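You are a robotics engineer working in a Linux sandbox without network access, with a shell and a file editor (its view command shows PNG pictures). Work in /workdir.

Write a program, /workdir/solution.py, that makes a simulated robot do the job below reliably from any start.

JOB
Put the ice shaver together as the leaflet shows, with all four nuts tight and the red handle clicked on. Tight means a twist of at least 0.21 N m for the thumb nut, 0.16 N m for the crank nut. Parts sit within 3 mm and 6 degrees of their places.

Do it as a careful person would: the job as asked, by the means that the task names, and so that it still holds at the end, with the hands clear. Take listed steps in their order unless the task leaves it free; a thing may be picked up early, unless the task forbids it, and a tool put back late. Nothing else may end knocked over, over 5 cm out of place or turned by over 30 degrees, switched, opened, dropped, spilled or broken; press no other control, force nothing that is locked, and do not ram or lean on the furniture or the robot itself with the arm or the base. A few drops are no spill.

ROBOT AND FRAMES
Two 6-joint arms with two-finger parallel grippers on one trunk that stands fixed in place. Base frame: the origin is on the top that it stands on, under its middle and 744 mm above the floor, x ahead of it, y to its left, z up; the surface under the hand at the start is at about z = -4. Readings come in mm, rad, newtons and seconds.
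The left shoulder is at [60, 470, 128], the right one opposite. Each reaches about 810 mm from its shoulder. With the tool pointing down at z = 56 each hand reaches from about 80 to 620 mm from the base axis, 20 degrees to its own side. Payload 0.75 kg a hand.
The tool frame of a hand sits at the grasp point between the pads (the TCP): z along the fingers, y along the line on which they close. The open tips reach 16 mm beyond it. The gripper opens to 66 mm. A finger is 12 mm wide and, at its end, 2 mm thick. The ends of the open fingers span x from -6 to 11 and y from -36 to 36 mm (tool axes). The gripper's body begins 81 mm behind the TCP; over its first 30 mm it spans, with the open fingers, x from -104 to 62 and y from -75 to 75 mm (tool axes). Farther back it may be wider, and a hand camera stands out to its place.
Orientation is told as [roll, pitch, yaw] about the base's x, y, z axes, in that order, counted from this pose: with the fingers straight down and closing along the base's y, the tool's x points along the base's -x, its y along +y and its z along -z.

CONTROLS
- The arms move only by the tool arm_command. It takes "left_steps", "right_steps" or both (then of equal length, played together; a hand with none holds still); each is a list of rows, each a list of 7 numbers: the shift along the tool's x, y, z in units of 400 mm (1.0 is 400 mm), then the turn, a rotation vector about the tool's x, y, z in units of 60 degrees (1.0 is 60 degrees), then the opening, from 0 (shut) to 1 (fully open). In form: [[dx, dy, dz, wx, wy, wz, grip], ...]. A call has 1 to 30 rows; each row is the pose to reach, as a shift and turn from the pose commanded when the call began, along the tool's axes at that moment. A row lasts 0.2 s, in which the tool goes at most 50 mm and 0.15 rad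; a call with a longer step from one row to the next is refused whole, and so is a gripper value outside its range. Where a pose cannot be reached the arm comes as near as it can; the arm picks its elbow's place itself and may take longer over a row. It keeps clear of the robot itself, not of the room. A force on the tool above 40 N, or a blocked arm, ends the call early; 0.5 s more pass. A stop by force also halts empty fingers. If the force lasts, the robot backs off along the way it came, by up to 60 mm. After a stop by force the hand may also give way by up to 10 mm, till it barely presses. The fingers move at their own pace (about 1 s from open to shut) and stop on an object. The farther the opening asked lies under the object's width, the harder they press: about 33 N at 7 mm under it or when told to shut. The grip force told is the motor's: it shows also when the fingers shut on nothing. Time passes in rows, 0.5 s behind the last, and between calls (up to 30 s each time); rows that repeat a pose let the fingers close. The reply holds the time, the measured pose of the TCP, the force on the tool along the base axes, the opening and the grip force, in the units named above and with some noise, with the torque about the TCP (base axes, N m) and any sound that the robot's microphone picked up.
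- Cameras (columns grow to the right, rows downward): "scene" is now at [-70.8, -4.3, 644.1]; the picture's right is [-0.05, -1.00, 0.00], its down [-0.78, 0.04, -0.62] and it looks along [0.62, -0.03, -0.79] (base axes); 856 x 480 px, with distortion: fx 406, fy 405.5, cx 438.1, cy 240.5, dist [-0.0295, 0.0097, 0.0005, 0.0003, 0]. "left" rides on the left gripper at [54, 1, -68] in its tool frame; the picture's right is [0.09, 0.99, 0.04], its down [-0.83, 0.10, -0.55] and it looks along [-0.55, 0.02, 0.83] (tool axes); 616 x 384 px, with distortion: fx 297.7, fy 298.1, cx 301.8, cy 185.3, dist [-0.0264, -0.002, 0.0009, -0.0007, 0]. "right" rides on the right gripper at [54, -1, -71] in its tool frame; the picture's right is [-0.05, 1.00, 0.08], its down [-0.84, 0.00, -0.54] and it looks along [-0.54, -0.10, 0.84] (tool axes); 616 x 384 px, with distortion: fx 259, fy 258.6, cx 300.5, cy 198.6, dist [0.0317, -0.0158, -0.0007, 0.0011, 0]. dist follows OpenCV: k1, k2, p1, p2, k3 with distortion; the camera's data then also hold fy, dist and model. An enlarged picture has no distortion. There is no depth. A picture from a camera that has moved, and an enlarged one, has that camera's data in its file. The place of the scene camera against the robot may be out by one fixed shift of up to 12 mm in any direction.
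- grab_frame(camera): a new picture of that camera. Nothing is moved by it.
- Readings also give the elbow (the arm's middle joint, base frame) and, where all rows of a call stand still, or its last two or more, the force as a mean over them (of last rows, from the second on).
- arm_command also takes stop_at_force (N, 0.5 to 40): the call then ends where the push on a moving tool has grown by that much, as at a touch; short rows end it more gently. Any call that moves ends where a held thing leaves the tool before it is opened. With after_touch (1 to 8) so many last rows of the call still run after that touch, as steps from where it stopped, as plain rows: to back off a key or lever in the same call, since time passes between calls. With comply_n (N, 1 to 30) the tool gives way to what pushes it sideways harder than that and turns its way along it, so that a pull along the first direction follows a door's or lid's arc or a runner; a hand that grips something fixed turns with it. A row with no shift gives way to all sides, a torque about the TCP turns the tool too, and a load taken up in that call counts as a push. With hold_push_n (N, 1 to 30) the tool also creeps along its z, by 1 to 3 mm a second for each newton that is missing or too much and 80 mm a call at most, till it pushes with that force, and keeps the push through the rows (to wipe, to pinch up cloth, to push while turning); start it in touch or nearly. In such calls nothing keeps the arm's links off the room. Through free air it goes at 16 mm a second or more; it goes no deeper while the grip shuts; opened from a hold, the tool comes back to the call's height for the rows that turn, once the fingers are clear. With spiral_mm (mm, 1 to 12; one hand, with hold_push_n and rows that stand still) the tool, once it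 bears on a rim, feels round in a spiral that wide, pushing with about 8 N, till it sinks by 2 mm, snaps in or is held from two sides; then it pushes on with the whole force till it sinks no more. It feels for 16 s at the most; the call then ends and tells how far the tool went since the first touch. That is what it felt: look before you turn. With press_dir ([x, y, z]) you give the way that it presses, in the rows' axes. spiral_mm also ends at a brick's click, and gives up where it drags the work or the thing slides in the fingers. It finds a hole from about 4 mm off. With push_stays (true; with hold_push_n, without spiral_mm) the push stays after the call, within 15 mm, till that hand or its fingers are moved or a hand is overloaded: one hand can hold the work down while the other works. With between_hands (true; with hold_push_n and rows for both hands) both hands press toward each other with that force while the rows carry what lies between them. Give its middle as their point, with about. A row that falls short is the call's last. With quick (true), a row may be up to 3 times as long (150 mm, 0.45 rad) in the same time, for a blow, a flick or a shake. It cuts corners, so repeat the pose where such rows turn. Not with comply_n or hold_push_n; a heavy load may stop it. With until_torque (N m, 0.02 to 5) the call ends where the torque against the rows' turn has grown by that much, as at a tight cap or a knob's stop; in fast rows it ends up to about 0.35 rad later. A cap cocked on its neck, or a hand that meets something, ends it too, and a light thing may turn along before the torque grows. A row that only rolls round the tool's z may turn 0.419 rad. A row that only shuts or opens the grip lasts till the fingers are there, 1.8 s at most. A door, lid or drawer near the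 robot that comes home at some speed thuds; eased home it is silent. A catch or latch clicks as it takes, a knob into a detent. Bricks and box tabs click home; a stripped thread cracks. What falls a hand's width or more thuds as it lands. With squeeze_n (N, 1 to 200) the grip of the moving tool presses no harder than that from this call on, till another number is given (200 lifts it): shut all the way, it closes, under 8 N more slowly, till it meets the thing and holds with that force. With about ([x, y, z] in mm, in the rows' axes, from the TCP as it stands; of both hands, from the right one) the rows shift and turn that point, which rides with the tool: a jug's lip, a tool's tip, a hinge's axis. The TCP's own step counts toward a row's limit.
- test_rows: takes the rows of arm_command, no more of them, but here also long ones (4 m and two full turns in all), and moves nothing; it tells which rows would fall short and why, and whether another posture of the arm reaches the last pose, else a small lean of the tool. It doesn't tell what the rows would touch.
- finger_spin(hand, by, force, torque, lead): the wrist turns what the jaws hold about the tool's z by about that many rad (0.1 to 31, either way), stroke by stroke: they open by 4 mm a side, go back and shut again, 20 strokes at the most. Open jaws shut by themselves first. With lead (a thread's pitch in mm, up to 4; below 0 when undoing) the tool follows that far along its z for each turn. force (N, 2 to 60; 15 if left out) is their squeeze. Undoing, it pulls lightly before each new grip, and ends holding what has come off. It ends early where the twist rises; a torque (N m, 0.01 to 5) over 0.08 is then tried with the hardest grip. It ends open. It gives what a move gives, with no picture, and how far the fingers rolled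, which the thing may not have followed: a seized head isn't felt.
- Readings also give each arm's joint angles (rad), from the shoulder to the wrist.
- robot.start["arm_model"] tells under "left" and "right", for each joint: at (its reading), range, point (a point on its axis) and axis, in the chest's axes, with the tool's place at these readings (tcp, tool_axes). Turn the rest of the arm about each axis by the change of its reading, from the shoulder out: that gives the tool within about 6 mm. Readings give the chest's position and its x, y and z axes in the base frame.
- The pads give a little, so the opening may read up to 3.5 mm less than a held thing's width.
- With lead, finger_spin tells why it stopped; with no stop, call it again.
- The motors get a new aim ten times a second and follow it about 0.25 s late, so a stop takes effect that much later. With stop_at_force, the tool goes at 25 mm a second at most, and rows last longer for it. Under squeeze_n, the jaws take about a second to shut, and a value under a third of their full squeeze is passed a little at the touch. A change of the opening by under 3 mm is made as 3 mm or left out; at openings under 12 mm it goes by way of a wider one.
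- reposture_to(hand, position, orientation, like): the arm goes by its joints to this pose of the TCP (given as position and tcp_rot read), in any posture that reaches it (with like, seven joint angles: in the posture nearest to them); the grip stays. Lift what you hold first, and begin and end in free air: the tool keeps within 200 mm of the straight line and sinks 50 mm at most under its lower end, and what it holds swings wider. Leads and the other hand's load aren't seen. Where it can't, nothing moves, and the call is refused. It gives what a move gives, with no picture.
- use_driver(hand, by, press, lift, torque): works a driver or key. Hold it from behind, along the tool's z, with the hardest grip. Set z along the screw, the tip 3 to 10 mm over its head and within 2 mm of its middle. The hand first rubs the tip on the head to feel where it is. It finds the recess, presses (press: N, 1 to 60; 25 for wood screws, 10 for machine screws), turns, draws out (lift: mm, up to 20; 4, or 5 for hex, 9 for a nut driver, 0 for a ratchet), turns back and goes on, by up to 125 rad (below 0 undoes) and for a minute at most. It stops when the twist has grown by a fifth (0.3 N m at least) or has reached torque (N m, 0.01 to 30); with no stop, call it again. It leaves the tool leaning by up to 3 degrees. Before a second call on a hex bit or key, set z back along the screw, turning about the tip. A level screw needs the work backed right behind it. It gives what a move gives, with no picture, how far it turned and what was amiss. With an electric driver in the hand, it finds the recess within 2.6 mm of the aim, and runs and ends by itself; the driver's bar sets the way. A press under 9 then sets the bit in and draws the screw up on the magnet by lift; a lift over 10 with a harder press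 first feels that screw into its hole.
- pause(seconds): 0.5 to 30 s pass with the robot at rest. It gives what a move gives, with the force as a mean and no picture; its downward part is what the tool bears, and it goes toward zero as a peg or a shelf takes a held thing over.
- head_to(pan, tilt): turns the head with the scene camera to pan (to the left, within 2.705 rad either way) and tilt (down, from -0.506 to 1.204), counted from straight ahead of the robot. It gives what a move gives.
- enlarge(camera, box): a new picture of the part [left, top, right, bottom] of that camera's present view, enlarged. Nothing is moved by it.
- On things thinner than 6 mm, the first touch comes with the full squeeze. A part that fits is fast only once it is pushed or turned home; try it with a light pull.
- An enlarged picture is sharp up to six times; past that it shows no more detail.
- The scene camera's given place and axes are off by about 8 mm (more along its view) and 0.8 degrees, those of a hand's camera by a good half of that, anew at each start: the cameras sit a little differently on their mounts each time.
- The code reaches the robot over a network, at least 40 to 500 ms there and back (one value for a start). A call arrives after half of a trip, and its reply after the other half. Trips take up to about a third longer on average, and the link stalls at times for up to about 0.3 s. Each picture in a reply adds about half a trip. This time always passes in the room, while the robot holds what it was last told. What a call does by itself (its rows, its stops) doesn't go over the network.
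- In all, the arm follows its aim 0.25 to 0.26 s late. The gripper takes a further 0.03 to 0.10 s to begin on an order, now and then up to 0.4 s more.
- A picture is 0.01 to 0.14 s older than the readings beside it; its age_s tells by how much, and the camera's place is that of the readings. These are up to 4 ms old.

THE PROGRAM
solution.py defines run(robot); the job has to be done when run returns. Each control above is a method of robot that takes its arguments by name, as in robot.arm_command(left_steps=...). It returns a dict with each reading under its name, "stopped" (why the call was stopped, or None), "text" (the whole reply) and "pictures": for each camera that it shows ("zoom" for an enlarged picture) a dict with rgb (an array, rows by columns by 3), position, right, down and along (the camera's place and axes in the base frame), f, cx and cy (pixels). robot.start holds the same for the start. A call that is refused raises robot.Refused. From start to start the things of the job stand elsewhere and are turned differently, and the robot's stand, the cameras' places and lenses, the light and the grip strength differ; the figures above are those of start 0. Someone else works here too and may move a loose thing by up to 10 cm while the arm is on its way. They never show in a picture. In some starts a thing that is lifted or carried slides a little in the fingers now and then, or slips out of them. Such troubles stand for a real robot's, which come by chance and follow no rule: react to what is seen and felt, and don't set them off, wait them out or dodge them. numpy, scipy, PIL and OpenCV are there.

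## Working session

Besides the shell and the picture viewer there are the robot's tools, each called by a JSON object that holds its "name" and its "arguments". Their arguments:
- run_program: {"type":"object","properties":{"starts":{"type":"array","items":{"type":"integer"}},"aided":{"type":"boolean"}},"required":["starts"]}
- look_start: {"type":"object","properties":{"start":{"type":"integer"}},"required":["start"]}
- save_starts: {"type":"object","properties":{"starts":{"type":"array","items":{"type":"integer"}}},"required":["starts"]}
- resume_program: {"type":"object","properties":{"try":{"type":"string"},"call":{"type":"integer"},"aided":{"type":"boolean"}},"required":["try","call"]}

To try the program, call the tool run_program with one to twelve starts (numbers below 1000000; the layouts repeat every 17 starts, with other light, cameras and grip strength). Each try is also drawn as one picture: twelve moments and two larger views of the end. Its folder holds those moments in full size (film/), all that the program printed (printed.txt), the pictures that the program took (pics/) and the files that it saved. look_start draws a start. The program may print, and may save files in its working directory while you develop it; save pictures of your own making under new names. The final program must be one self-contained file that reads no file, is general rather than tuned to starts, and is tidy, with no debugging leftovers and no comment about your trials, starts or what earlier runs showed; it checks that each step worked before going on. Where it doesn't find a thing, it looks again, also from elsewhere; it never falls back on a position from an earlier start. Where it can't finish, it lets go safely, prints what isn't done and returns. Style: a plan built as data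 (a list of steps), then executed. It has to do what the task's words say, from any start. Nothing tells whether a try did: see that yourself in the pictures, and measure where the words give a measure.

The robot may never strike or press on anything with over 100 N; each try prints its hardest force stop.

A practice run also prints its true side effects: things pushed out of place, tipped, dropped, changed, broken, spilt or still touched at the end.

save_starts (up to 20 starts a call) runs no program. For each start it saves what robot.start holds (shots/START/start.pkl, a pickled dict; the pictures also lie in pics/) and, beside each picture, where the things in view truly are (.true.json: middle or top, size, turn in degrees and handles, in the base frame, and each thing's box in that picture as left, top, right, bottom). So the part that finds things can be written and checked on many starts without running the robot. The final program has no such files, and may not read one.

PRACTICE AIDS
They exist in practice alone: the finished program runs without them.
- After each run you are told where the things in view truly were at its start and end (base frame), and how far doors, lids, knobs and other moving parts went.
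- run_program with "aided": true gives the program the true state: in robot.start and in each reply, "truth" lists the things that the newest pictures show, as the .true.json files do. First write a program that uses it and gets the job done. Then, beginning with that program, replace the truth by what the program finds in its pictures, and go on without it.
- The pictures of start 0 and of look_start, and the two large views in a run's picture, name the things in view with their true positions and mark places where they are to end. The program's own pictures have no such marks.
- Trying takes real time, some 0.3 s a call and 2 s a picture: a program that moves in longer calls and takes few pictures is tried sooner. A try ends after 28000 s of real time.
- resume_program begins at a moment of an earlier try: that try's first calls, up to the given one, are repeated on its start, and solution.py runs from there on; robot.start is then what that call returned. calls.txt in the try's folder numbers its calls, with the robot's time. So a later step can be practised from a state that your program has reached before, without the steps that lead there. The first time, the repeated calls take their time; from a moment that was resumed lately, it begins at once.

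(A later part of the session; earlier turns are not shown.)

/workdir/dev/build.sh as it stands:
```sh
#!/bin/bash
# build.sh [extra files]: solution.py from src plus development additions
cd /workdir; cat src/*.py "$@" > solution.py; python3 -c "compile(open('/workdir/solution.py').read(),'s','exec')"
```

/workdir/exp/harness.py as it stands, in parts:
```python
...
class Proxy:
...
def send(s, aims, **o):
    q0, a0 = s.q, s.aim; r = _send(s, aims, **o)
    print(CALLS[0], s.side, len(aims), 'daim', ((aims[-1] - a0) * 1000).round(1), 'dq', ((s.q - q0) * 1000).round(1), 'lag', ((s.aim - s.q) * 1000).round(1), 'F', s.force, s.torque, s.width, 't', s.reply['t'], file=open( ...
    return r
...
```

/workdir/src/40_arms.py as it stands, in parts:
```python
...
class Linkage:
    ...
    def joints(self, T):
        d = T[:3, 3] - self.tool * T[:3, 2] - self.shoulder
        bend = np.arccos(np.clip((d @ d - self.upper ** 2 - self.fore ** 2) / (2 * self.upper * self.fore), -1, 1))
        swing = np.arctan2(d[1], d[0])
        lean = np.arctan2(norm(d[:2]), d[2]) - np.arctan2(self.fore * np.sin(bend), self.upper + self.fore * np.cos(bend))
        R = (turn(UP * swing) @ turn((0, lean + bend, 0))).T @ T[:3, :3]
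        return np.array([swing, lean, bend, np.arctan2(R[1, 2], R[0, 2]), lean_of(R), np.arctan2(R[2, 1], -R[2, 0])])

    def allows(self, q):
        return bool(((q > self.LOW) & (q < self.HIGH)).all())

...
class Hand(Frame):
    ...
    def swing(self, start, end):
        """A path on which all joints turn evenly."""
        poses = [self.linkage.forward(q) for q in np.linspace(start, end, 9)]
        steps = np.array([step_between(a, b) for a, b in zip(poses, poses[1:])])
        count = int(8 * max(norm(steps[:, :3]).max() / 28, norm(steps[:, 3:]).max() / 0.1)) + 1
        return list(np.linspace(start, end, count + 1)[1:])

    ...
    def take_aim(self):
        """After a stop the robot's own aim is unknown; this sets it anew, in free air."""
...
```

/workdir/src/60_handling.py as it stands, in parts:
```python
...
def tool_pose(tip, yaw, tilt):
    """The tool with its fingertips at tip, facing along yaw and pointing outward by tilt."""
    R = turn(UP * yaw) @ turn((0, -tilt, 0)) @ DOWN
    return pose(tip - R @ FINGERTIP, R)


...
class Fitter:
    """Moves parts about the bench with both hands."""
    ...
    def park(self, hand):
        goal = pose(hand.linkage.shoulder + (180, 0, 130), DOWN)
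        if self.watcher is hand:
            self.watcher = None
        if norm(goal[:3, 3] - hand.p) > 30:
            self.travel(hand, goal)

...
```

```bash
cd /workdir; cat runs/014_start16/notes.txt; cat runs/014_start16/moves.txt | cut -c1-200 | head -80; cat dev/tools.py
```

```text
[64] [-1.9 -2.   3.2] [ 0.4 -0.4  2.9] [ 0.5 -0.2 -4.2] [ -1.3  -2.8 -19.8] [ 8. -1. -2.]
[70] [-0.5 -0.7  3.5] [ 0.4 -0.4  2.6] [ 0.2  0.7 -6.1] [  0.1  -0.4 -17.9] [ 14.  -4. -12.]
[76] [-0.  -2.6  5.1] [0.8 0.8 4. ] [-0.1  0.8 -5.5] [ -0.7  -3.2 -19.2] [ 13.  -5. -10.]
[82] [-0.  -2.1  3.1] [0.8 0.6 2.5] [ 0.   0.4 -5.7] [ -0.5  -2.  -20.2] [ 12.  -2. -10.]
[87] [ 0.  -1.1  4.5] [ 0.9 -0.2  3.5] [ -0.    0.1 -17. ] [ 16.  -7. -16.]
[95] [-2.   1.   1.1] [-0.8  1.2  1.4] [-0.7 -0.3 -9.9] [ -0.1   1.8 -22.5] [12. -7. -7.]
[101] [-2.1 -3.3  0.8] [-0.4  0.7  1.5] [ 0.9  0.8 -9.4] [ -0.3  -1.6 -23.2] [12. -9. -5.]
[107] [-0.2 -0.4  5.2] [ 0.2 -0.3  2.6] [  0.    0.6 -10.6] [ -0.8   1.1 -24.6] [ 14. -10.  -5.]
[113] [-1.  -0.6  5.1] [-0.1  1.1  3.2] [ 1.3 -0.2 -9.8] [ -0.7   0.2 -22.5] [12. -9. -9.]
[118] [-1.5 -1.1  6.1] [-0.3  0.6  5.6] [ -0.3   1.  -21.3] [13. -6. -5.]
[126] [0.4 1.2 3.9] [0.7 1.6 3.5] [ 0.4  0.4 -2.7] [ -0.9   1.1 -16.3] [-7. -3.  1.]
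[132] [-0.6  0.5  4.4] [ 0.3 -0.   4. ] [-0.2 -0.3 -3.4] [ -1.    0.6 -18. ] [-8. -2.  5.]
[138] [-0.5  1.2  5.3] [ 0.5 -0.7  5.1] [ 1.1 -0.5 -2.1] [ -0.5   0.5 -17.6] [-10.  -4.   7.]
[144] [1.  0.5 4.1] [1.2 0.1 3.3] [ 0.3 -0.5 -3.6] [  0.3   0.5 -17.5] [-10.  -1.   6.]
[149] [ 1.3 -0.9  5.2] [ 1.1 -0.4  5.2] [  0.1   0.3 -16.7] [-9. -3.  9.]
[157] [-1.7 -1.   4. ] [ 1.  -0.9  4.9] [ 2.3 -1.  -6.1] [ -0.7   0.5 -20.2] [ 2. -9.  1.]
[163] [-0.4  0.2  2.8] [ 2.3 -0.9  3.4] [ 0.6 -0.2 -5.4] [ -0.6   1.4 -19.7] [ 4. -6.  1.]
[169] [-0.  -2.1  3.1] [ 0.6 -0.5  2.6] [ 2.9  0.6 -6.2] [  0.6  -0.9 -20.7] [  6. -10.  -0.]
[175] [-1.3 -1.9  4.3] [0.7 0.1 4.8] [ 0.6  0.1 -5.3] [ -0.6  -0.5 -20.9] [ 6. -5.  3.]
[180] [-0.3  0.8  3.1] [0.1 0.1 2.8] [  0.7   0.6 -19.1] [ 7. -8. -3.]
57 right 22 daim [1448.2  774.5 -685.9  -26.6  -80.   548.2] dq [1465.7  756.9 -655.1  -51.7  -80.   563.8] lag [ -2.2  16.9 -27.9   8.4   5.4  -1.9] F [-1.6 -8.4 -4.9] [-0.08 -0.03  0.11] 66.0 t 100.
58 right 7 daim [ -16.4   47.1  418.4    7.4 -450.9  -10.1] dq [ -16.9   60.1  385.1    6.  -444.6   -5.4] lag [-1.8  3.8  5.5  9.8 -0.9 -6.6] F [-0.3  1.1  3.2] [-0.06 -0.05 -0.08] 66.0 t 102.1
59 right 1 daim [ -3.3   8.1  27.   -0.2 -35.1  -5.6] dq [ -5.3   8.6  23.4   1.  -34.2  -7.1] lag [ 0.2  3.3  9.   8.6 -1.9 -5.1] F [-0.3  1.7  3.6] [-0.1   0.   -0.07] 66.0 t 103.0
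60 right 4 daim [  5.9  36.3  53.4  -0.5 -87.7  10.1] dq [  0.3  28.5  59.8  -2.  -88.5  -0.9] lag [ 5.8 11.1  2.6 10.  -1.1  5.9] F [1.5 1.2 3.5] [-0.09  0.03  0.09] 66.0 t 104.4
61 right 2 daim [ -5.8 -11.1  -2.6   6.9  -8.8  -3.3] dq [ 0.8  0.4  0.1  7.9 -5.7  6.2] lag [-0.8 -0.4 -0.1  9.  -4.2 -3.7] F [-0.3 -0.4 -0.6] [ 0.06 -0.06  0.  ] 66.0 t 105.4
62 right 2 daim [ 0.8  0.4  0.1 -0.8 -1.3 -1.7] dq [ 0.1  0.4 -0.1 -1.5 -5.3  0.9] lag [-0.1 -0.4  0.1  9.8 -0.2 -6.3] F [1.  3.2 0. ] [-0.11 -0.03 -0.03] 66.0 t 106.3
63 right 3 daim [ 0.1 30.5 -0.1 -0.2 -5.7 -1.5] dq [-1.1 18.2  0.6  2.5 -6.7 -1.8] lag [ 1.1 11.9 -0.6  7.   0.8 -6. ] F [0.1 0.4 2.7] [ 0.06  0.04 -0.04] 66.0 t 107.5
64 right 3 daim [  3.9  17.1  35.4 -12.7 -52.4  -2.8] dq [ -0.5  21.4  28.6 -14.7 -47.   -1.9] lag [ 5.5  7.6  6.3  9.  -4.5 -6.9] F [-0.3  1.6  4.4] [-0.11  0.08 -0.15] 66.0 t 108.7
65 right 3 daim [  15.6  -88.5 -121.5    7.4  178.6   20.4] dq [  19.6  -65.7 -101.     1.2  167.1   19.7] lag [  1.5 -15.2 -14.2  15.2   7.   -6.1] F [ 0.4 -1.4 -4.5] [ 0.08 -0.08  0.18] 66.0 t 109.8
66 right 3 daim [-10.4  51.9  67.5  -0.5 -91.2  -9.6] dq [ -1.3  30.7  44.5  -0.8 -77.9  -0. ] lag [ -7.6   6.    8.8  15.5  -6.2 -15.7] F [-0.6  3.5  1.7] [-0.07  0.   -0.04] 66.0 t 111.1
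67 right 2 daim [ 7.6 -6.  -8.8  1.4 -0.9  2.5] dq [ 0.   2.1  0.3  1.4  0.3 -0.6] lag [ -0.   -2.1  -0.3  15.4  -7.4 -12.6] F [ 0.6 -1.5 -1.2] [-0.09  0.   -0.08] 66.0 t 112.0
68 right 2 daim [ 0.   2.1  0.3  0.8 -2.1 -0.5] dq [-0.5 -0.9  1.3  1.  -7.6 -0.7] lag [  0.5   0.9  -1.3  15.2  -1.9 -12.3] F [-0.4 -3.  -0.3] [ 0.07 -0.02 -0.06] 66.0 t 113.0
69 right 3 daim [-0.5 28.4  1.3  0.7 -6.1 -0.5] dq [-0.3 22.6  0.3  5.5 -5.6 -7.3] lag [ 0.3  6.7 -0.3 10.4 -2.4 -5.5] F [-1.6 -2.1  2.3] [-0.06  0.06  0.05] 66.0 t 114.1
70 right 2 daim [ -8.1   8.   43.1  -3.3 -59.6  -0.8] dq [ -3.3   7.5  32.9  -1.  -56.1  -0.6] lag [-4.5  7.1 10.   8.1 -5.8 -5.7] F [0.  2.6 3.9] [-0.08  0.03 -0.11] 66.0 t 115.1
71 right 3 daim [ -8.1 -81.5 -99.6   1.  153.1  -9.8] dq [ -5.2 -59.9 -83.7  -2.  151.5  -4.1] lag [ -7.3 -14.4  -6.   11.1  -4.2 -11.4] F [-0.7 -0.5 -4.5] [ 0.03 -0.07 -0.09] 66.0 t 116.3
72 right 4 daim [ -3.2  52.5  66.8  -0.5 -92.5  -0.6] dq [ -7.   27.7  52.   -1.1 -90.3  -4.4] lag [-3.5 10.4  8.9 11.7 -6.4 -7.6] F [-0.8  1.4  3.4] [-0.02  0.02 -0.09] 66.0 t 117.6
73 right 2 daim [  3.5 -10.4  -8.9  14.5   0.3  -8.1] dq [-0.1  1.9 -0.1  9.4 -0.4 -4.4] lag [  0.1  -1.9   0.1  16.7  -5.7 -11.2] F [-0.2 -1.2 -0.8] [-0.11 -0.06 -0.06] 66.0 t 118.6
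74 right 2 daim [-0.1  1.9 -0.1  1.7 -0.2 -1. ] dq [ 0.1  2.2 -1.4  8.  -1.9 -2.5] lag [-0.1 -2.2  1.4 10.4 -4.  -9.7] F [ 0.2  1.8 -0.8] [-0.08  0.03 -0.1 ] 66.0 t 119.5
75 right 4 daim [ 0.1 35.1 -1.4 -2.5 -4.4  1.2] dq [-1.1 23.5  2.1  1.2 -6.4 -4.3] lag [ 1.1  9.4 -2.1  6.8 -2.  -4.2] F [-0.6 -3.8  1.4] [-0.08  0.02 -0.02] 66.0 t 120.9
76 right 3 daim [  5.5   6.9  45.7 -20.5 -62.5  18. ] dq [  1.8   9.2  37.7 -26.  -61.8  17.1] lag [ 4.8  7.2  6.  12.3 -2.6 -3.3] F [0.5 2.4 3.5] [-0.06  0.04  0.06] 66.0 t 122.1
77 right 3 daim [ -9.9 -79.7 -99.4   7.2 150.1 -12.3] dq [  2.1 -59.4 -79.1   3.4 144.4  -4.9] lag [ -7.2 -13.1 -14.3  16.1   3.1 -10.7] F [-1.8 -0.1 -4.9] [ 0.07 -0.07 -0.08] 66.0 t 123.2
78 right 4 daim [ -4.1  53.3  65.9  -0.5 -90.9  -2.7] dq [ -5.4  37.9  38.7   2.1 -78.6  -4.4] lag [-5.9  2.3 12.9 13.5 -9.2 -9. ] F [-0.2  1.9  3.2] [-0.08  0.07 -0.06] 66.0 t 124.6
79 right 2 daim [  5.9  -2.3 -12.9  10.5   1.   -4. ] dq [  1.8   2.6  -1.4  10.6 -11.2  -0.8] lag [ -1.8  -2.6   1.4  13.4   3.1 -12.1] F [1.  3.7 0.4] [-0.13 -0.04 -0.05] 66.0 t 125.6
80 right 2 daim [ 1.8  2.6 -1.4 -3.6  6.1  1.8] dq [-0.9  0.2 -0.4  1.4  9.6 -1.8] lag [ 0.9 -0.2  0.4  8.4 -0.4 -8.6] F [0.  0.8 0.1] [ 0.11 -0.01  0.04] 66.0 t 126.5
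81 right 3 daim [-0.9 29.3 -0.4 -0.8 -4.5  0.4] dq [-1.2 20.9  0.9  0.2 -4.4 -2.9] lag [ 1.2  8.3 -0.9  7.5 -0.4 -5.3] F [-0.1 -2.6  1.4] [-0.02  0.04  0.02] 66.0 t 127.7
82 right 3 daim [ -0.2   3.7  49.2 -12.9 -70.5  12. ] dq [  1.3   8.8  41.5 -17.  -69.3  10.6] lag [-0.3  3.2  6.8 11.5 -1.6 -4. ] F [1.3 1.6 2.7] [-0.09 -0.08  0.06] 66.0 t 128.9
83 right 3 daim [  -0.1 -106.   -89.8    7.4  167.3   -8.9] dq [  2.6 -90.5 -75.6   6.9 170.9   0. ] lag [ -3.1 -12.4  -7.4  12.   -5.2 -12.9] F [-0.1 -1.2 -4.4] [ 0.05 -0.05 -0.09] 66.0 t 130.0
84 right 4 daim [ -4.6  52.5  67.2  -0.5 -92.9  -2.3] dq [ -0.4  35.   45.9  -5.3 -85.    2.1] lag [ -7.3   5.   14.   16.8 -13.1 -17.3] F [-0.4  1.6  4.4] [-0.11 -0.07 -0.05] 66.0 t 131.5
85 right 2 daim [  7.3  -5.  -14.    4.2   3.5  -1.9] dq [-0.5  2.   0.   5.5 -3.3 -3.8] lag [  0.5  -2.   -0.   15.5  -6.3 -15.4] F [ 0.3 -0.9 -1.5] [-0.1   0.   -0.06] 66.0 t 132.5
86 right 2 daim [-0.5  2.   0.   0.9  0.9 -1.1] dq [ 0.4  0.8  0.1 -0.5 -1.7  0.7] lag [ -0.4  -0.8  -0.1  16.9  -3.7 -17.1] F [ 0.6 -1.8  0.2] [-0.04  0.   -0.06] 66.0 t 133.5
87 right 4 daim [ -7.9  36.   49.6  -5.6 -72.8   3.1] dq [ -0.8  25.7  40.1   0.2 -68.9   0.2] lag [ -7.4   9.6   9.5  11.1  -7.6 -14.2] F [-1.1  1.2  3.2] [-0.12  0.08 -0.04] 66.0 t 134.8
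88 right 6 daim [  16.9 -141.7 -292.9   -4.4  408.6    4.9] dq [   9.2 -123.5 -263.5   -0.3  391.5   -5.1] lag [  0.3  -8.7 -19.8   7.    9.5  -4.3] F [ 1.   0.5 -5.5] [ 0.06 -0.1  -0.07] 66.0 t 136.6
89 right 6 daim [ -20.7  400.9 -545.   -16.4  -43.3 -414.7] dq [ -14.3  396.1 -576.5  -19.8  -15.5 -412.2] lag [ -6.2  -3.9  11.6  10.4 -18.4  -6.8] F [ -2.2 -10.1  -2.3] [-0.11  0.07 -0.14] 66.0 t 13
90 right 1 daim [ 11.7 -15.9  40.6   5.2 -23.5  13.2] dq [  7.3   0.8  37.2   0.1 -31.7   5.6] lag [ -1.8 -20.5  15.   15.5 -10.1   0.8] F [ 3.5 14.6  3.6] [-0.09  0.04  0.13] 66.0 t 139.2
91 right 4 daim [ -8.2  -6.8  91.6  -0.4 -92.1  -5.3] dq [  0.2  -5.1  97.9  -0.6 -93.9   2.1] lag [-10.1 -22.2   8.7  15.8  -8.4  -6.6] F [ 2.8 15.2  1.3] [-0.08  0.02 -0.04] 66.0 t 140.6
92 right 2 daim [10.1 22.2 -8.7 -5.1 -8.7  2.5] dq [  0.   -1.1   1.8  -0.7 -14.6   1.2] lag [-0.   1.1 -1.8 11.3 -2.5 -5.3] F [-0.9 -3.7  0.4] [ 0.07 -0.04  0.03] 66.0 t 141.6
93 right 2 daim [ 0.  -1.1  1.8 -1.8  0.3  1.2] dq [ 0.4 -0.   0.   0.2  7.  -0.1] lag [-0.4  0.  -0.   9.3 -9.1 -4. ] F [-1.8 -9.7 -2.2] [ 0.08 -0.01  0.01] 66.0 t 142.5
94 right 3 daim [ 0.4 24.2  0.  -3.3 -0.9  2.6] dq [-1.  22.8 -2.1 -5.2  2.4 -0.5] lag [  1.    1.5   2.1  11.2 -12.5  -0.9] F [ -1.7 -10.5  -1.9] [0.07 0.08 0.07] 66.0 t 143.7
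95 right 2 daim [-11.4 -28.8  61.7   9.8 -59.1  -4.8] dq [  0.   -1.4  45.6   8.1 -55.5   0.5] lag [-10.4 -26.   18.3  12.9 -16.1  -6.2] F [ 3.6 13.5  0.7] [-0.1  -0.03 -0.07] 66.0 t 144.7
96 right 3 daim [  -3.7  -28.6 -138.2    1.3  148.9   -8.1] dq [  -4.8  -36.4 -103.3   -0.5  130.8   -4.8] lag [ -9.3 -18.2 -16.6  14.8   2.   -9.5] F [ 0.2  0.3 -5.4] [ 0.08 -0.03 -0.12] 66.0 t 145.8
97 right 4 daim [ -1.   33.8 102.   -0.4 -94.7   1.6] dq [ -7.    7.2  83.5   2.1 -87.   -1.4] lag [-3.3  8.4  1.9 12.3 -5.6 -6.4] F [-0.5  0.9  3.8] [-0.09 -0.03 -0.05] 66.0 t 147.2
98 right 2 daim [  3.3  -8.4  -1.9  16.  -10.3  -3.3] dq [-0.8  0.4 -1.8 13.6 -4.1 -4.6] lag [  0.8  -0.4   1.8  14.6 -11.8  -5.1] F [ -2.7 -12.   -3.8] [ 0.07 -0.07 -0.06] 66.0 t 148.1
99 right 2 daim [-0.8  0.4 -1.8  3.  -0.2 -0.7] dq [ 0.  -0.6  0.4  7.7 -2.1 -4.1] lag [-0.   0.6 -0.4  9.9 -9.9 -1.7] F [ -1.6 -12.   -2.8] [0.11 0.04 0.04] 66.0 t 149.1
100 right 3 daim [ 0.  23.9  0.4 -1.8 -0.8  1.7] dq [ 0.1 22.1 -1.1 -0.9 -4.9  0.7] lag [-0.1  2.5  1.1  9.  -5.7 -0.7] F [-1.6 -6.3 -0.1] [-0.04  0.01 -0.01] 66.0 t 150.2
101 right 2 daim [  6.7 -28.6  62.  -23.9 -58.   13.8] dq [  2.8  -2.8  51.6 -20.3 -55.1   9.7] lag [  3.8 -23.3  11.5   5.4  -8.6   3.4] F [ 4.  15.   0.9] [-0.1   0.05  0.09] 66.0 t 151.2
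102 right 3 daim [   4.8  -15.6 -181.9    6.7  179.7   -8. ] dq [   8.1  -13.  -173.    -1.9  184.4   -1.2] lag [  0.5 -25.9   2.5  14.  -13.4  -3.5] F [ 1.2 -0.2 -4.8] [ 0.05 -0.06  0.08] 66.0 t 152.
103 right 4 daim [ -8.4   1.8 104.7  -0.4 -97.    9.1] dq [ -1.2  -1.5  90.4   0.1 -95.7   7.4] lag [ -6.7 -22.6  16.8  13.5 -14.7  -1.8] F [ 2.8 12.   3. ] [-0.14  0.06  0.08] 66.0 t 153.7
104 right 2 daim [  6.7  22.6 -16.8   1.5   1.1  -3. ] dq [ 0.3  2.4 -0.4 -0.4 -8.   1. ] lag [-0.3 -2.4  0.4 15.4 -5.7 -5.7] F [-0.3 -1.   0.5] [-0.06  0.01 -0.05] 66.0 t 154.7
105 right 2 daim [ 0.3  2.4 -0.4  0.1  3.5 -1.3] dq [-0.2  4.  -1.8  0.5  8.7 -0.9] lag [  0.2  -4.    1.8  15.  -10.9  -6.1] F [ -1.6 -11.3  -3.4] [ 0.1  -0.04 -0.08] 66.0 t 155.7
106 right 3 daim [-0.2 30.6 -1.8 -0.   2.2 -0.2] dq [ 1.  24.6  1.   0.7  0.4 -0.1] lag [-1.   2.  -1.  14.3 -9.2 -6.2] F [ -1.6 -11.3  -2.7] [0.06 0.02 0.1 ] 66.0 t 156.8
107 right 2 daim [ -7.6 -39.   79.3  -2.1 -75.2  -3.9] dq [ -0.5 -12.7  69.7   1.7 -76.5  -3.9] lag [ -8.1 -24.3   8.6  10.5  -7.9  -6.2] F [ 2.3 14.5  1.5] [-0.09  0.01  0.04] 66.0 t 157.8
108 right 3 daim [  -7.6  -22.6 -165.2    2.2  169.8  -10.2] dq [  -3.9  -23.4 -141.5   -3.3  160.    -5. ] lag [-11.8 -23.6 -15.1  16.    1.9 -11.4] F [-0.7  0.  -5.3] [ 0.08 -0.06 -0.08] 66.0 t 158.
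109 right 3 daim [ -1.    1.3 105.5  -0.4 -95.9   1.6] dq [ -2.6  -4.   81.   -0.6 -85.1   1.6] lag [-10.3 -18.3   9.3  16.3  -8.9 -11.5] F [ 2.  12.   1.6] [-0.11 -0.06 -0.09] 66.0 t 160.1
110 right 2 daim [10.3 18.3 -9.3  2.1 -5.3  1.8] dq [ 0.   2.4 -0.3  7.  -8.3 -1.4] lag [-0.  -2.4  0.3 11.3 -5.9 -8.2] F [-0.2 -2.   0.4] [-0.07  0.02 -0.07] 66.0 t 161.1
111 right 2 daim [ 0.   2.4 -0.3 -1.8  2.1  0. ] dq [ 0.2  2.2 -1.   0.2  5.7 -0.2] lag [-0.2 -2.2  1.   9.4 -9.6 -8. ] F [ -2.3 -11.3  -2.6] [ 0.09 -0.06 -0.06] 66.0 t 162.0
112 right 4 daim [ 0.2 30.  -1.  -2.9  1.3  1.2] dq [-0.5 24.9  0.7 -5.9 -6.8 -3.3] lag [ 0.5  2.8 -0.7 12.4 -1.6 -3.6] F [ 0.3 -5.5 -0.6] [ 0.08 -0.02  0.1 ] 66.0 t 163.4
113 right 2 daim [ -8.5 -34.4  71.6   2.2 -66.7   8.3] dq [  0.2  -6.   52.9  -0.2 -50.8   3.7] lag [ -8.1 -25.7  17.9  14.8 -17.4   1. ] F [ 3.4 14.3  0.8] [-0.11  0.03  0.05] 66.0 t 164.3
114 right 3 daim [  -4.7   -8.6 -174.2    1.6  163.3  -14.1] dq [  -4.9  -14.3 -147.2    4.7  149.   -11.2] lag [ -7.9 -19.9  -9.1  11.7  -3.2  -1.9] F [-1.1  0.3 -4.4] [ 0.08 -0.06 -0.12] 66.0 t 165.
115 right 4 daim [ -1.    1.1 105.2  -0.4 -97.2   8.9] dq [ -1.8  -5.   91.7   0.4 -93.6   6.2] lag [ -7.2 -13.9   4.4  10.9  -6.9   0.9] F [ 2.7 13.1  2.3] [-0.1   0.03  0.07] 66.0 t 166.9
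116 right 2 daim [ 7.2 13.9 -4.4  5.6 -7.7 -4.7] dq [  0.8   1.9  -1.6  -0.8 -10.2   2.5] lag [-0.8 -1.9  1.6 17.2 -4.4 -6.3] F [0.1 3.2 1.4] [-0.11 -0.03 -0.06] 66.0 t 167.8
117 right 2 daim [ 0.8  1.9 -1.6  0.6  3.3 -1.4] dq [-0.2 -1.3  2.8  7.3  3.3 -1.5] lag [ 0.2  1.3 -2.8 10.6 -4.5 -6.3] F [-1.9 -9.9 -1.9] [ 0.11 -0.02 -0.1 ] 66.0 t 168.8
118 right 4 daim [ -5.9  23.   66.7  -0.1 -64.2  -2.5] dq [ -0.5  20.9  54.3   0.2 -61.4  -1.9] lag [-5.2  3.4  9.7 10.3 -7.3 -6.9] F [0.1 2.  3.2] [-0.07 -0.02  0.  ] 66.0 t 170.2
119 right 5 daim [  12.4   25.2 -380.5   -5.5  355.1   -6. ] dq [   4.8   24.4 -362.5   -4.   352.4   -7.1] lag [ 2.4  4.2 -8.3  8.7 -4.6 -5.8] F [ -2.3 -15.   -6.6] [ 0.03 -0.01 -0.13] 66.0 t 171.7
120 right 19 daim [-928.5 -635.5  834.1   27.1  -35.4  395. ] dq [-927.6 -621.3  816.1   46.6  -37.8  379.3] lag [  1.5 -10.1   9.7 -10.8  -2.1   9.9] F [7.7 3.6 3.2] [-0.09  0.06  0.1 ] 66.0 t 176.1
121 right 1 daim [  3.7  21.3  32.9  -8.  -32.5  -0.7] dq [  0.3   3.1  32.9 -11.4 -29.    5.7] lag [ 4.9  8.1  9.7 -7.3 -5.7  3.5] F [ 1.2 -0.3  2.7] [-0.01  0.12 -0.01] 66.0 t 176.9
122 right 4 daim [  0.8   8.6  85.   -0.  -93.8 -10.3] dq [  1.8  11.6  82.3   0.9 -94.5  -4.6] lag [ 3.8  5.1 12.4 -8.2 -5.1 -2.1] F [ 0.4 -0.3  4.4] [0.01 0.12 0.04] 66.0 t 178.2
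123 right 2 daim [ -3.8  -5.1 -12.4   1.2   1.9   1.8] dq [ 0.2  0.3  1.   2.  -2.2 -3.1] lag [-0.2 -0.3 -1.  -9.  -1.   2.7] F [0.5 0.7 0. ] [-0.11  0.05 -0.08] 66.0 t 179.2
124 right 2 daim [ 0.2  0.3  1.  -3.4  0.6  2.5] dq [-0.4  0.2 -0.2  0.   0.  -0.4] lag [  0.4  -0.2   0.2 -12.4  -0.4   5.6] F [1.8 1.5 0.8] [ 0.05  0.01 -0.07] 66.0 t 180.2
125 right 4 daim [-0.4 32.5 -0.2 -2.2  6.2  1.7] dq [-0.6 19.2 -0.1 -4.9  5.8  3.3] lag [ 0.6 13.1  0.1 -9.8  0.   4. ] F [-1.  -0.5  0.8] [-0.03  0.04 -0.07] 66.0 t 181.5
126 right 3 daim [ -0.6 -31.2  70.1   4.5 -80.3   1.4] dq [  1.1 -11.4  58.3   1.5 -68.3   1.6] lag [ -1.1  -6.7  11.9  -6.8 -12.    3.8] F [6.6 4.1 1.6] [-0.02  0.12 -0.03] 66.0 t 182.9
127 right 3 daim [   5.9  -18.2 -165.6   -0.   172.9    2.4] dq [   1.4  -17.2 -144.3   -0.6  164.2    1.7] lag [ 3.4 -7.7 -9.4 -6.3 -3.3  4.5] F [-0.1 -0.1 -4.2] [-0.03 -0.07 -0.05] 66.0 t 184.1
128 right 4 daim [ -7.7  22.2  99.7  -0.  -97.8   0.4] dq [ -1.9   5.   84.3   2.1 -96.8  -1.5] lag [-2.4  9.5  6.  -8.3 -4.2  6.4] F [-1.3  1.2  2.8] [ 0.01 -0.03  0.07] 66.0 t 185.4
129 right 2 daim [ 2.4 -9.5 -6.  -2.1 -2.3 -1.2] dq [ 0.4  0.2 -0.4 -2.  -4.4  0.8] lag [-0.4 -0.2  0.4 -8.4 -2.1  4.3] F [6.9 4.8 2.2] [-0.05  0.07 -0.04] 66.0 t 186.4
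130 right 2 daim [ 0.4  0.2 -0.4 -0.8  1.2  0.2] dq [-0.3 -0.   1.4 -0.9 -1.  -0.1] lag [ 0.3  0.  -1.4 -8.3  0.   4.6] F [4.4 1.7 0.7] [ 0.13 -0.03  0.03] 66.0 t 187.3
131 right 4 daim [-0.3 33.8  1.4  0.2  4.8 -0.3] dq [-0.2 23.6 -0.4 -1.   7.7  0.1] lag [ 0.2 10.2  0.4 -7.1 -2.8  4.2] F [-2.2 -1.2  0.7] [ 0.05  0.02 -0.02] 66.0 t 188.7
132 right 3 daim [  4.3 -27.5  66.3   2.7 -76.2   0.7] dq [ -0.7  -8.9  58.5   5.1 -70.4  -2. ] lag [ 5.3 -8.4  8.2 -9.5 -8.6  6.9] F [7.1 4.2 1.6] [-0.09  0.06  0.02] 66.0 t 189.9
133 right 3 daim [  10.5  -21.6 -171.8   -0.1  182.5   10.8] dq [   6.   -23.1 -152.8   -0.5  174.2    5.4] lag [  9.8  -6.9 -10.7  -9.1  -0.3  12.3] F [ 1.7 -0.2 -4.3] [-0.03  0.01  0.1 ] 66.0 t 191.
134 right 4 daim [  0.7  22.1 100.9  -0.  -96.4  -0.3] dq [  4.9   5.9  80.9  -0.9 -90.8   3.4] lag [ 5.6  9.3  9.2 -8.2 -6.   8.6] F [ 1.6 -0.2  4. ] [-0.02  0.12  0.04] 66.0 t 192.6
135 right 2 daim [-5.6 -9.3 -9.2 -5.4 -1.   1.8] dq [-0.4 -1.3  1.1 -0.4 -2.9  3.7] lag [  0.4   1.3  -1.1 -13.2  -4.    6.7] F [ 0.1  0.5 -1.2] [ 0.09 -0.05  0.13] 66.0 t 193.6
136 right 2 daim [-0.4 -1.3  1.1 -1.4 -1.3 -0.7] dq [-1.3  0.4  0.1 -5.7 -3.5 -0.4] lag [ 1.3 -0.4 -0.1 -8.9 -1.8  6.4] F [4.4 2.4 1.5] [0.02 0.13 0.03] 66.0 t 194.5
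import glob, pickle, time, sys
for f in sorted(glob.glob('/workdir/src/*.py')): exec(compile(open(f).read(), f, 'exec'))
np.set_printoptions(precision=2,suppress=True,linewidth=200)
def draw(view,traces,k=2):
    im=cv2.resize(view.rgb.clip(0,255).astype(np.uint8),None,fx=k,fy=k,interpolation=cv2.INTER_CUBIC)
    for (v,b),t in traces.items():
        if v is view:
            for u,m in zip(t.u,t.match):
                cv2.circle(im,tuple(np.rint(((u+.5)*k-.5)*8).astype(int).tolist()),8,(0,255,0) if m>.3 else (255,0,255),-1,cv2.LINE_AA,3)
    return im
def save(name,ims,nc=2):
    if not isinstance(ims,list): ims=[ims]
    h=max(i.shape[0] for i in ims); w=max(i.shape[1] for i in ims); nc=min(nc,len(ims))
    W=np.zeros((h*((len(ims)+nc-1)//nc),w*nc,3),np.uint8)
    for j,i in enumerate(ims): W[j//nc*h:j//nc*h+i.shape[0],j%nc*w:j%nc*w+i.shape[1]]=i
    cv2.imwrite('/workdir/dev/'+name,W[...,::-1])
NAMES={'shaver base':'base','steel ice cup':'cup','shaver leg':'leg','shaver deck':'deck','grating disc':'disc','ice chamber':'chamber','spiked pusher':'pusher','chamber head':'head','brass bush':'bush','crank arm':'crank','thumb nut':'thumb nut','crank nut':'crank nut'}
def true_pose(t,s):
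    k=NAMES[t['name']]; T=upright((*t['centre'][:2],t['foot_top_z'][0]),np.radians(t['yaw']))
    if k=='deck': T=T@pose((0,-18.5*s,0))
    if k=='crank': T=T@pose((-35.5*s,0,0))
    return k,T
def dims(traces,kinds,bodies):
    for k in kinds:
        sh=SHAPES[k]; nr=len(sh.rings); rows={}
        for (v,b),t in traces.items():
            if b.shape is not sh or not t.count: continue
            L=b.to_own(t.P); R=b.world()[:3,:3]
            pull=np.stack([((v.project(t.P+.05*e)-v.project(t.P))*t.n).sum(1) for e in R.T],1)/.05*b.size
            for e in np.unique(t.edge):
                m=t.edge==e
                if e<nr: key=('ring',)+tuple(sh.rings[e][2:]); c=sh.rings[e][:2]
                elif e<nr+2*len(sh.walls): w=sh.walls[(e-nr)//2]; key=('wall',)+tuple(w[2:]); c=w[:2]
                elif e<nr+2*len(sh.walls)+len(sh.lines): l=sh.lines[e-nr-2*len(sh.walls)]; key=('line',)+tuple(np.r_[l].round(1).tolist()); c=None
                else: key=('dome',)+tuple(sh.domes[e-nr-2*len(sh.walls)-len(sh.lines)]); c=(0,0)
                out=unit((L[m]-[*c,0])*[1,1,0]) if c is not None else np.tile(np.cross(UP,unit(l[1]-l[0])),(m.sum(),1))
                a=(pull[m]*out).sum(1); z=pull[m][:,2]
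                if key[0]=='wall': f=(L[m][:,2]-w[3])/(w[5]-w[3]); a,z=a*(1-f),a*f
                rows.setdefault(key,[]).append(np.c_[a,z,t.found[m],t.match[m]])
        for key,r in rows.items():
            r=np.vstack(r); w=r[:,3]
            for it in range(6):
                x=np.linalg.solve((r[:,:2].T*w)@r[:,:2]+np.eye(2)*.5,(r[:,:2].T*w)@r[:,2]); res=r[:,2]-r[:,:2]@x; w=r[:,3]/(1+(res/.7)**2)
            print(k,key,'n',len(r),'m %.2f'%r[:,3].mean(),'d',x,'res %.2f'%np.median(abs(res[r[:,3]>.2])) if (r[:,3]>.2).any() else '')
```

View /workdir/start0/pics/000_scene.png

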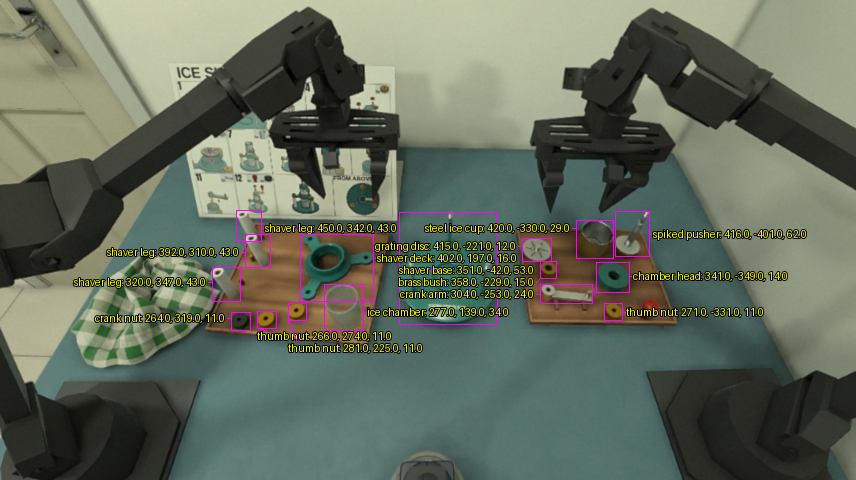

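```bash
cd /workdir; cat > exp/r.py <<'EOF'
def run(robot):
    robot = Proxy(robot); F = Fitter(robot); rng=np.random.default_rng(1); log=[]
    for h in F.hands: log.append((h.side,'start',h.aim.copy(),h.q.copy(),h.force,h.torque))
    for h in F.hands: F.park(h)
    for h in F.hands:
        L=h.linkage; sg=1 if h is F.right else -1; n=0
        while n<(22 if sg==1 else 10):
            q1=sg*rng.uniform(0,1.45); r=rng.uniform(280,570); z=rng.uniform(170,270)
            T=tool_pose(L.shoulder*(1,1,0)+(r*np.cos(q1),r*np.sin(q1),z),q1+rng.uniform(-1.5,1.5),rng.uniform(0,.3))
            q=L.joints(T)
            if not L.allows(q) or q[2]<.5 or T[0,3]>430: continue
            n+=1
            d=np.array([.02,.035,.035,.02,.02,.02])*rng.choice([-1,1],6)
            if h.send(h.swing(h.aim,q+d)): h.take_aim(); continue
            for k,a in enumerate((q-d,q+d)):
                h.send(list(np.linspace(h.aim,a,4)[1:])+[a,a])
                log.append((h.side,k,h.aim.copy(),h.q.copy(),np.array(h.reply.get(h.side+'_mean force',h.force)),h.torque))
        F.park(h)
    pickle.dump((log,robot.start['arm_model'],robot.start['chest position']),open('log.pkl','wb'))
EOF
dev/build.sh exp/harness.py exp/e1.py exp/r.py
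```

```text
(no output)
```

{"name": "run_program", "arguments": {"starts": [16,3]}}

```text
start 16: the program ran to its end; ended at 224 s after 108 calls; force stops 0; side effects: none; picture: runs/015_start16/film.png
truly, at the start (base frame, mm): shaver base middle [384.0, -79.0, 55.0], turned -104.0 degrees; steel ice cup middle [309.0, 69.0, 31.0], turned -121.0 degrees; shaver leg middle [470.0, 309.0, 45.0], turned -155.0 degrees; shaver leg middle [424.0, 298.0, 45.0], turned -117.0 degrees; shaver leg middle [368.0, 272.0, 45.0], turned -110.0 degrees; shaver deck middle [436.0, 174.0, 18.0], turned 93.0 degrees; grating disc middle [457.0, -280.0, 13.0], turned -127.0 degrees; ice chamber middle [461.0, -383.0, 36.0], turned -100.0 degrees; spiked pusher middle [461.0, -450.0, 64.0], turned 128.0 degrees; chamber head middle [385.0, -363.0, 16.0], turned -113.0 degrees; brass bush middle [392.0, -276.0, 16.0], turned -91.0 degrees; crank arm middle [327.0, -303.0, 26.0], turned -89.0 degrees; thumb nut middle [281.0, 274.0, 12.0], turned -50.0 degrees; thumb nut middle [284.0, 215.0, 12.0], turned 155.0 degrees; thumb nut middle [333.0, -381.0, 12.0], turned 33.0 degrees; crank nut middle [308.0, 140.0, 12.0], turned 139.0 degrees
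truly, at the end (base frame, mm): shaver base middle [384.0, -79.0, 55.0], turned -104.0 degrees; steel ice cup middle [309.0, 69.0, 31.0], turned -121.0 degrees; shaver leg middle [470.0, 309.0, 45.0], turned -155.0 degrees; shaver leg middle [424.0, 298.0, 45.0], turned -117.0 degrees; shaver leg middle [368.0, 272.0, 45.0], turned -110.0 degrees; shaver deck middle [436.0, 174.0, 18.0], turned 93.0 degrees; grating disc middle [457.0, -280.0, 13.0], turned -127.0 degrees; ice chamber middle [461.0, -383.0, 36.0], turned -100.0 degrees; spiked pusher middle [461.0, -450.0, 64.0], turned 128.0 degrees; chamber head middle [385.0, -363.0, 16.0], turned -113.0 degrees; brass bush middle [392.0, -276.0, 16.0], turned -91.0 degrees; crank arm middle [327.0, -303.0, 26.0], turned -89.0 degrees; thumb nut middle [281.0, 274.0, 12.0], turned -50.0 degrees; thumb nut middle [284.0, 215.0, 12.0], turned 155.0 degrees; thumb nut middle [333.0, -381.0, 12.0], turned 33.0 degrees; crank nut middle [308.0, 140.0, 12.0], turned 139.0 degrees

start 3: the program ran to its end; ended at 241 s after 110 calls; force stops 0; side effects: none; picture: runs/015_start3/film.png
truly, at the start (base frame, mm): shaver base middle [381.0, -70.0, 60.0], turned -82.0 degrees; steel ice cup middle [294.0, 93.0, 34.0], turned -89.0 degrees; shaver leg middle [449.0, 339.0, 49.0], turned -80.0 degrees; shaver leg middle [410.0, 329.0, 49.0], turned 128.0 degrees; shaver leg middle [365.0, 333.0, 49.0], turned 141.0 degrees; shaver deck middle [426.0, 183.0, 20.0], turned -85.0 degrees; grating disc middle [440.0, -275.0, 14.0], turned -167.0 degrees; ice chamber middle [429.0, -356.0, 39.0], turned -142.0 degrees; spiked pusher middle [440.0, -433.0, 70.0], turned 54.0 degrees; chamber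 head middle [356.0, -387.0, 17.0], turned 32.0 degrees; brass bush middle [367.0, -268.0, 18.0], turned -141.0 degrees; crank arm middle [302.0, -271.0, 28.0], turned -91.0 degrees; thumb nut middle [276.0, 317.0, 14.0], turned -170.0 degrees; thumb nut middle [291.0, 267.0, 14.0], turned -58.0 degrees; thumb nut middle [278.0, -385.0, 14.0], turned -72.0 degrees; crank nut middle [264.0, 202.0, 14.0], turned 123.0 degrees
truly, at the end (base frame, mm): shaver base middle [381.0, -70.0, 60.0], turned -82.0 degrees; steel ice cup middle [294.0, 93.0, 34.0], turned -89.0 degrees; shaver leg middle [449.0, 339.0, 49.0], turned -80.0 degrees; shaver leg middle [410.0, 329.0, 49.0], turned 128.0 degrees; shaver leg middle [365.0, 333.0, 49.0], turned 141.0 degrees; shaver deck middle [426.0, 183.0, 20.0], turned -85.0 degrees; grating disc middle [440.0, -275.0, 14.0], turned -167.0 degrees; ice chamber middle [429.0, -356.0, 39.0], turned -142.0 degrees; spiked pusher middle [440.0, -433.0, 70.0], turned 54.0 degrees; chamber head middle [356.0, -387.0, 17.0], turned 32.0 degrees; brass bush middle [367.0, -268.0, 18.0], turned -141.0 degrees; crank arm middle [302.0, -271.0, 28.0], turned -91.0 degrees; thumb nut middle [276.0, 317.0, 14.0], turned -170.0 degrees; thumb nut middle [291.0, 267.0, 14.0], turned -58.0 degrees; thumb nut middle [278.0, -385.0, 14.0], turned -72.0 degrees; crank nut middle [264.0, 202.0, 14.0], turned 123.0 degrees
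```

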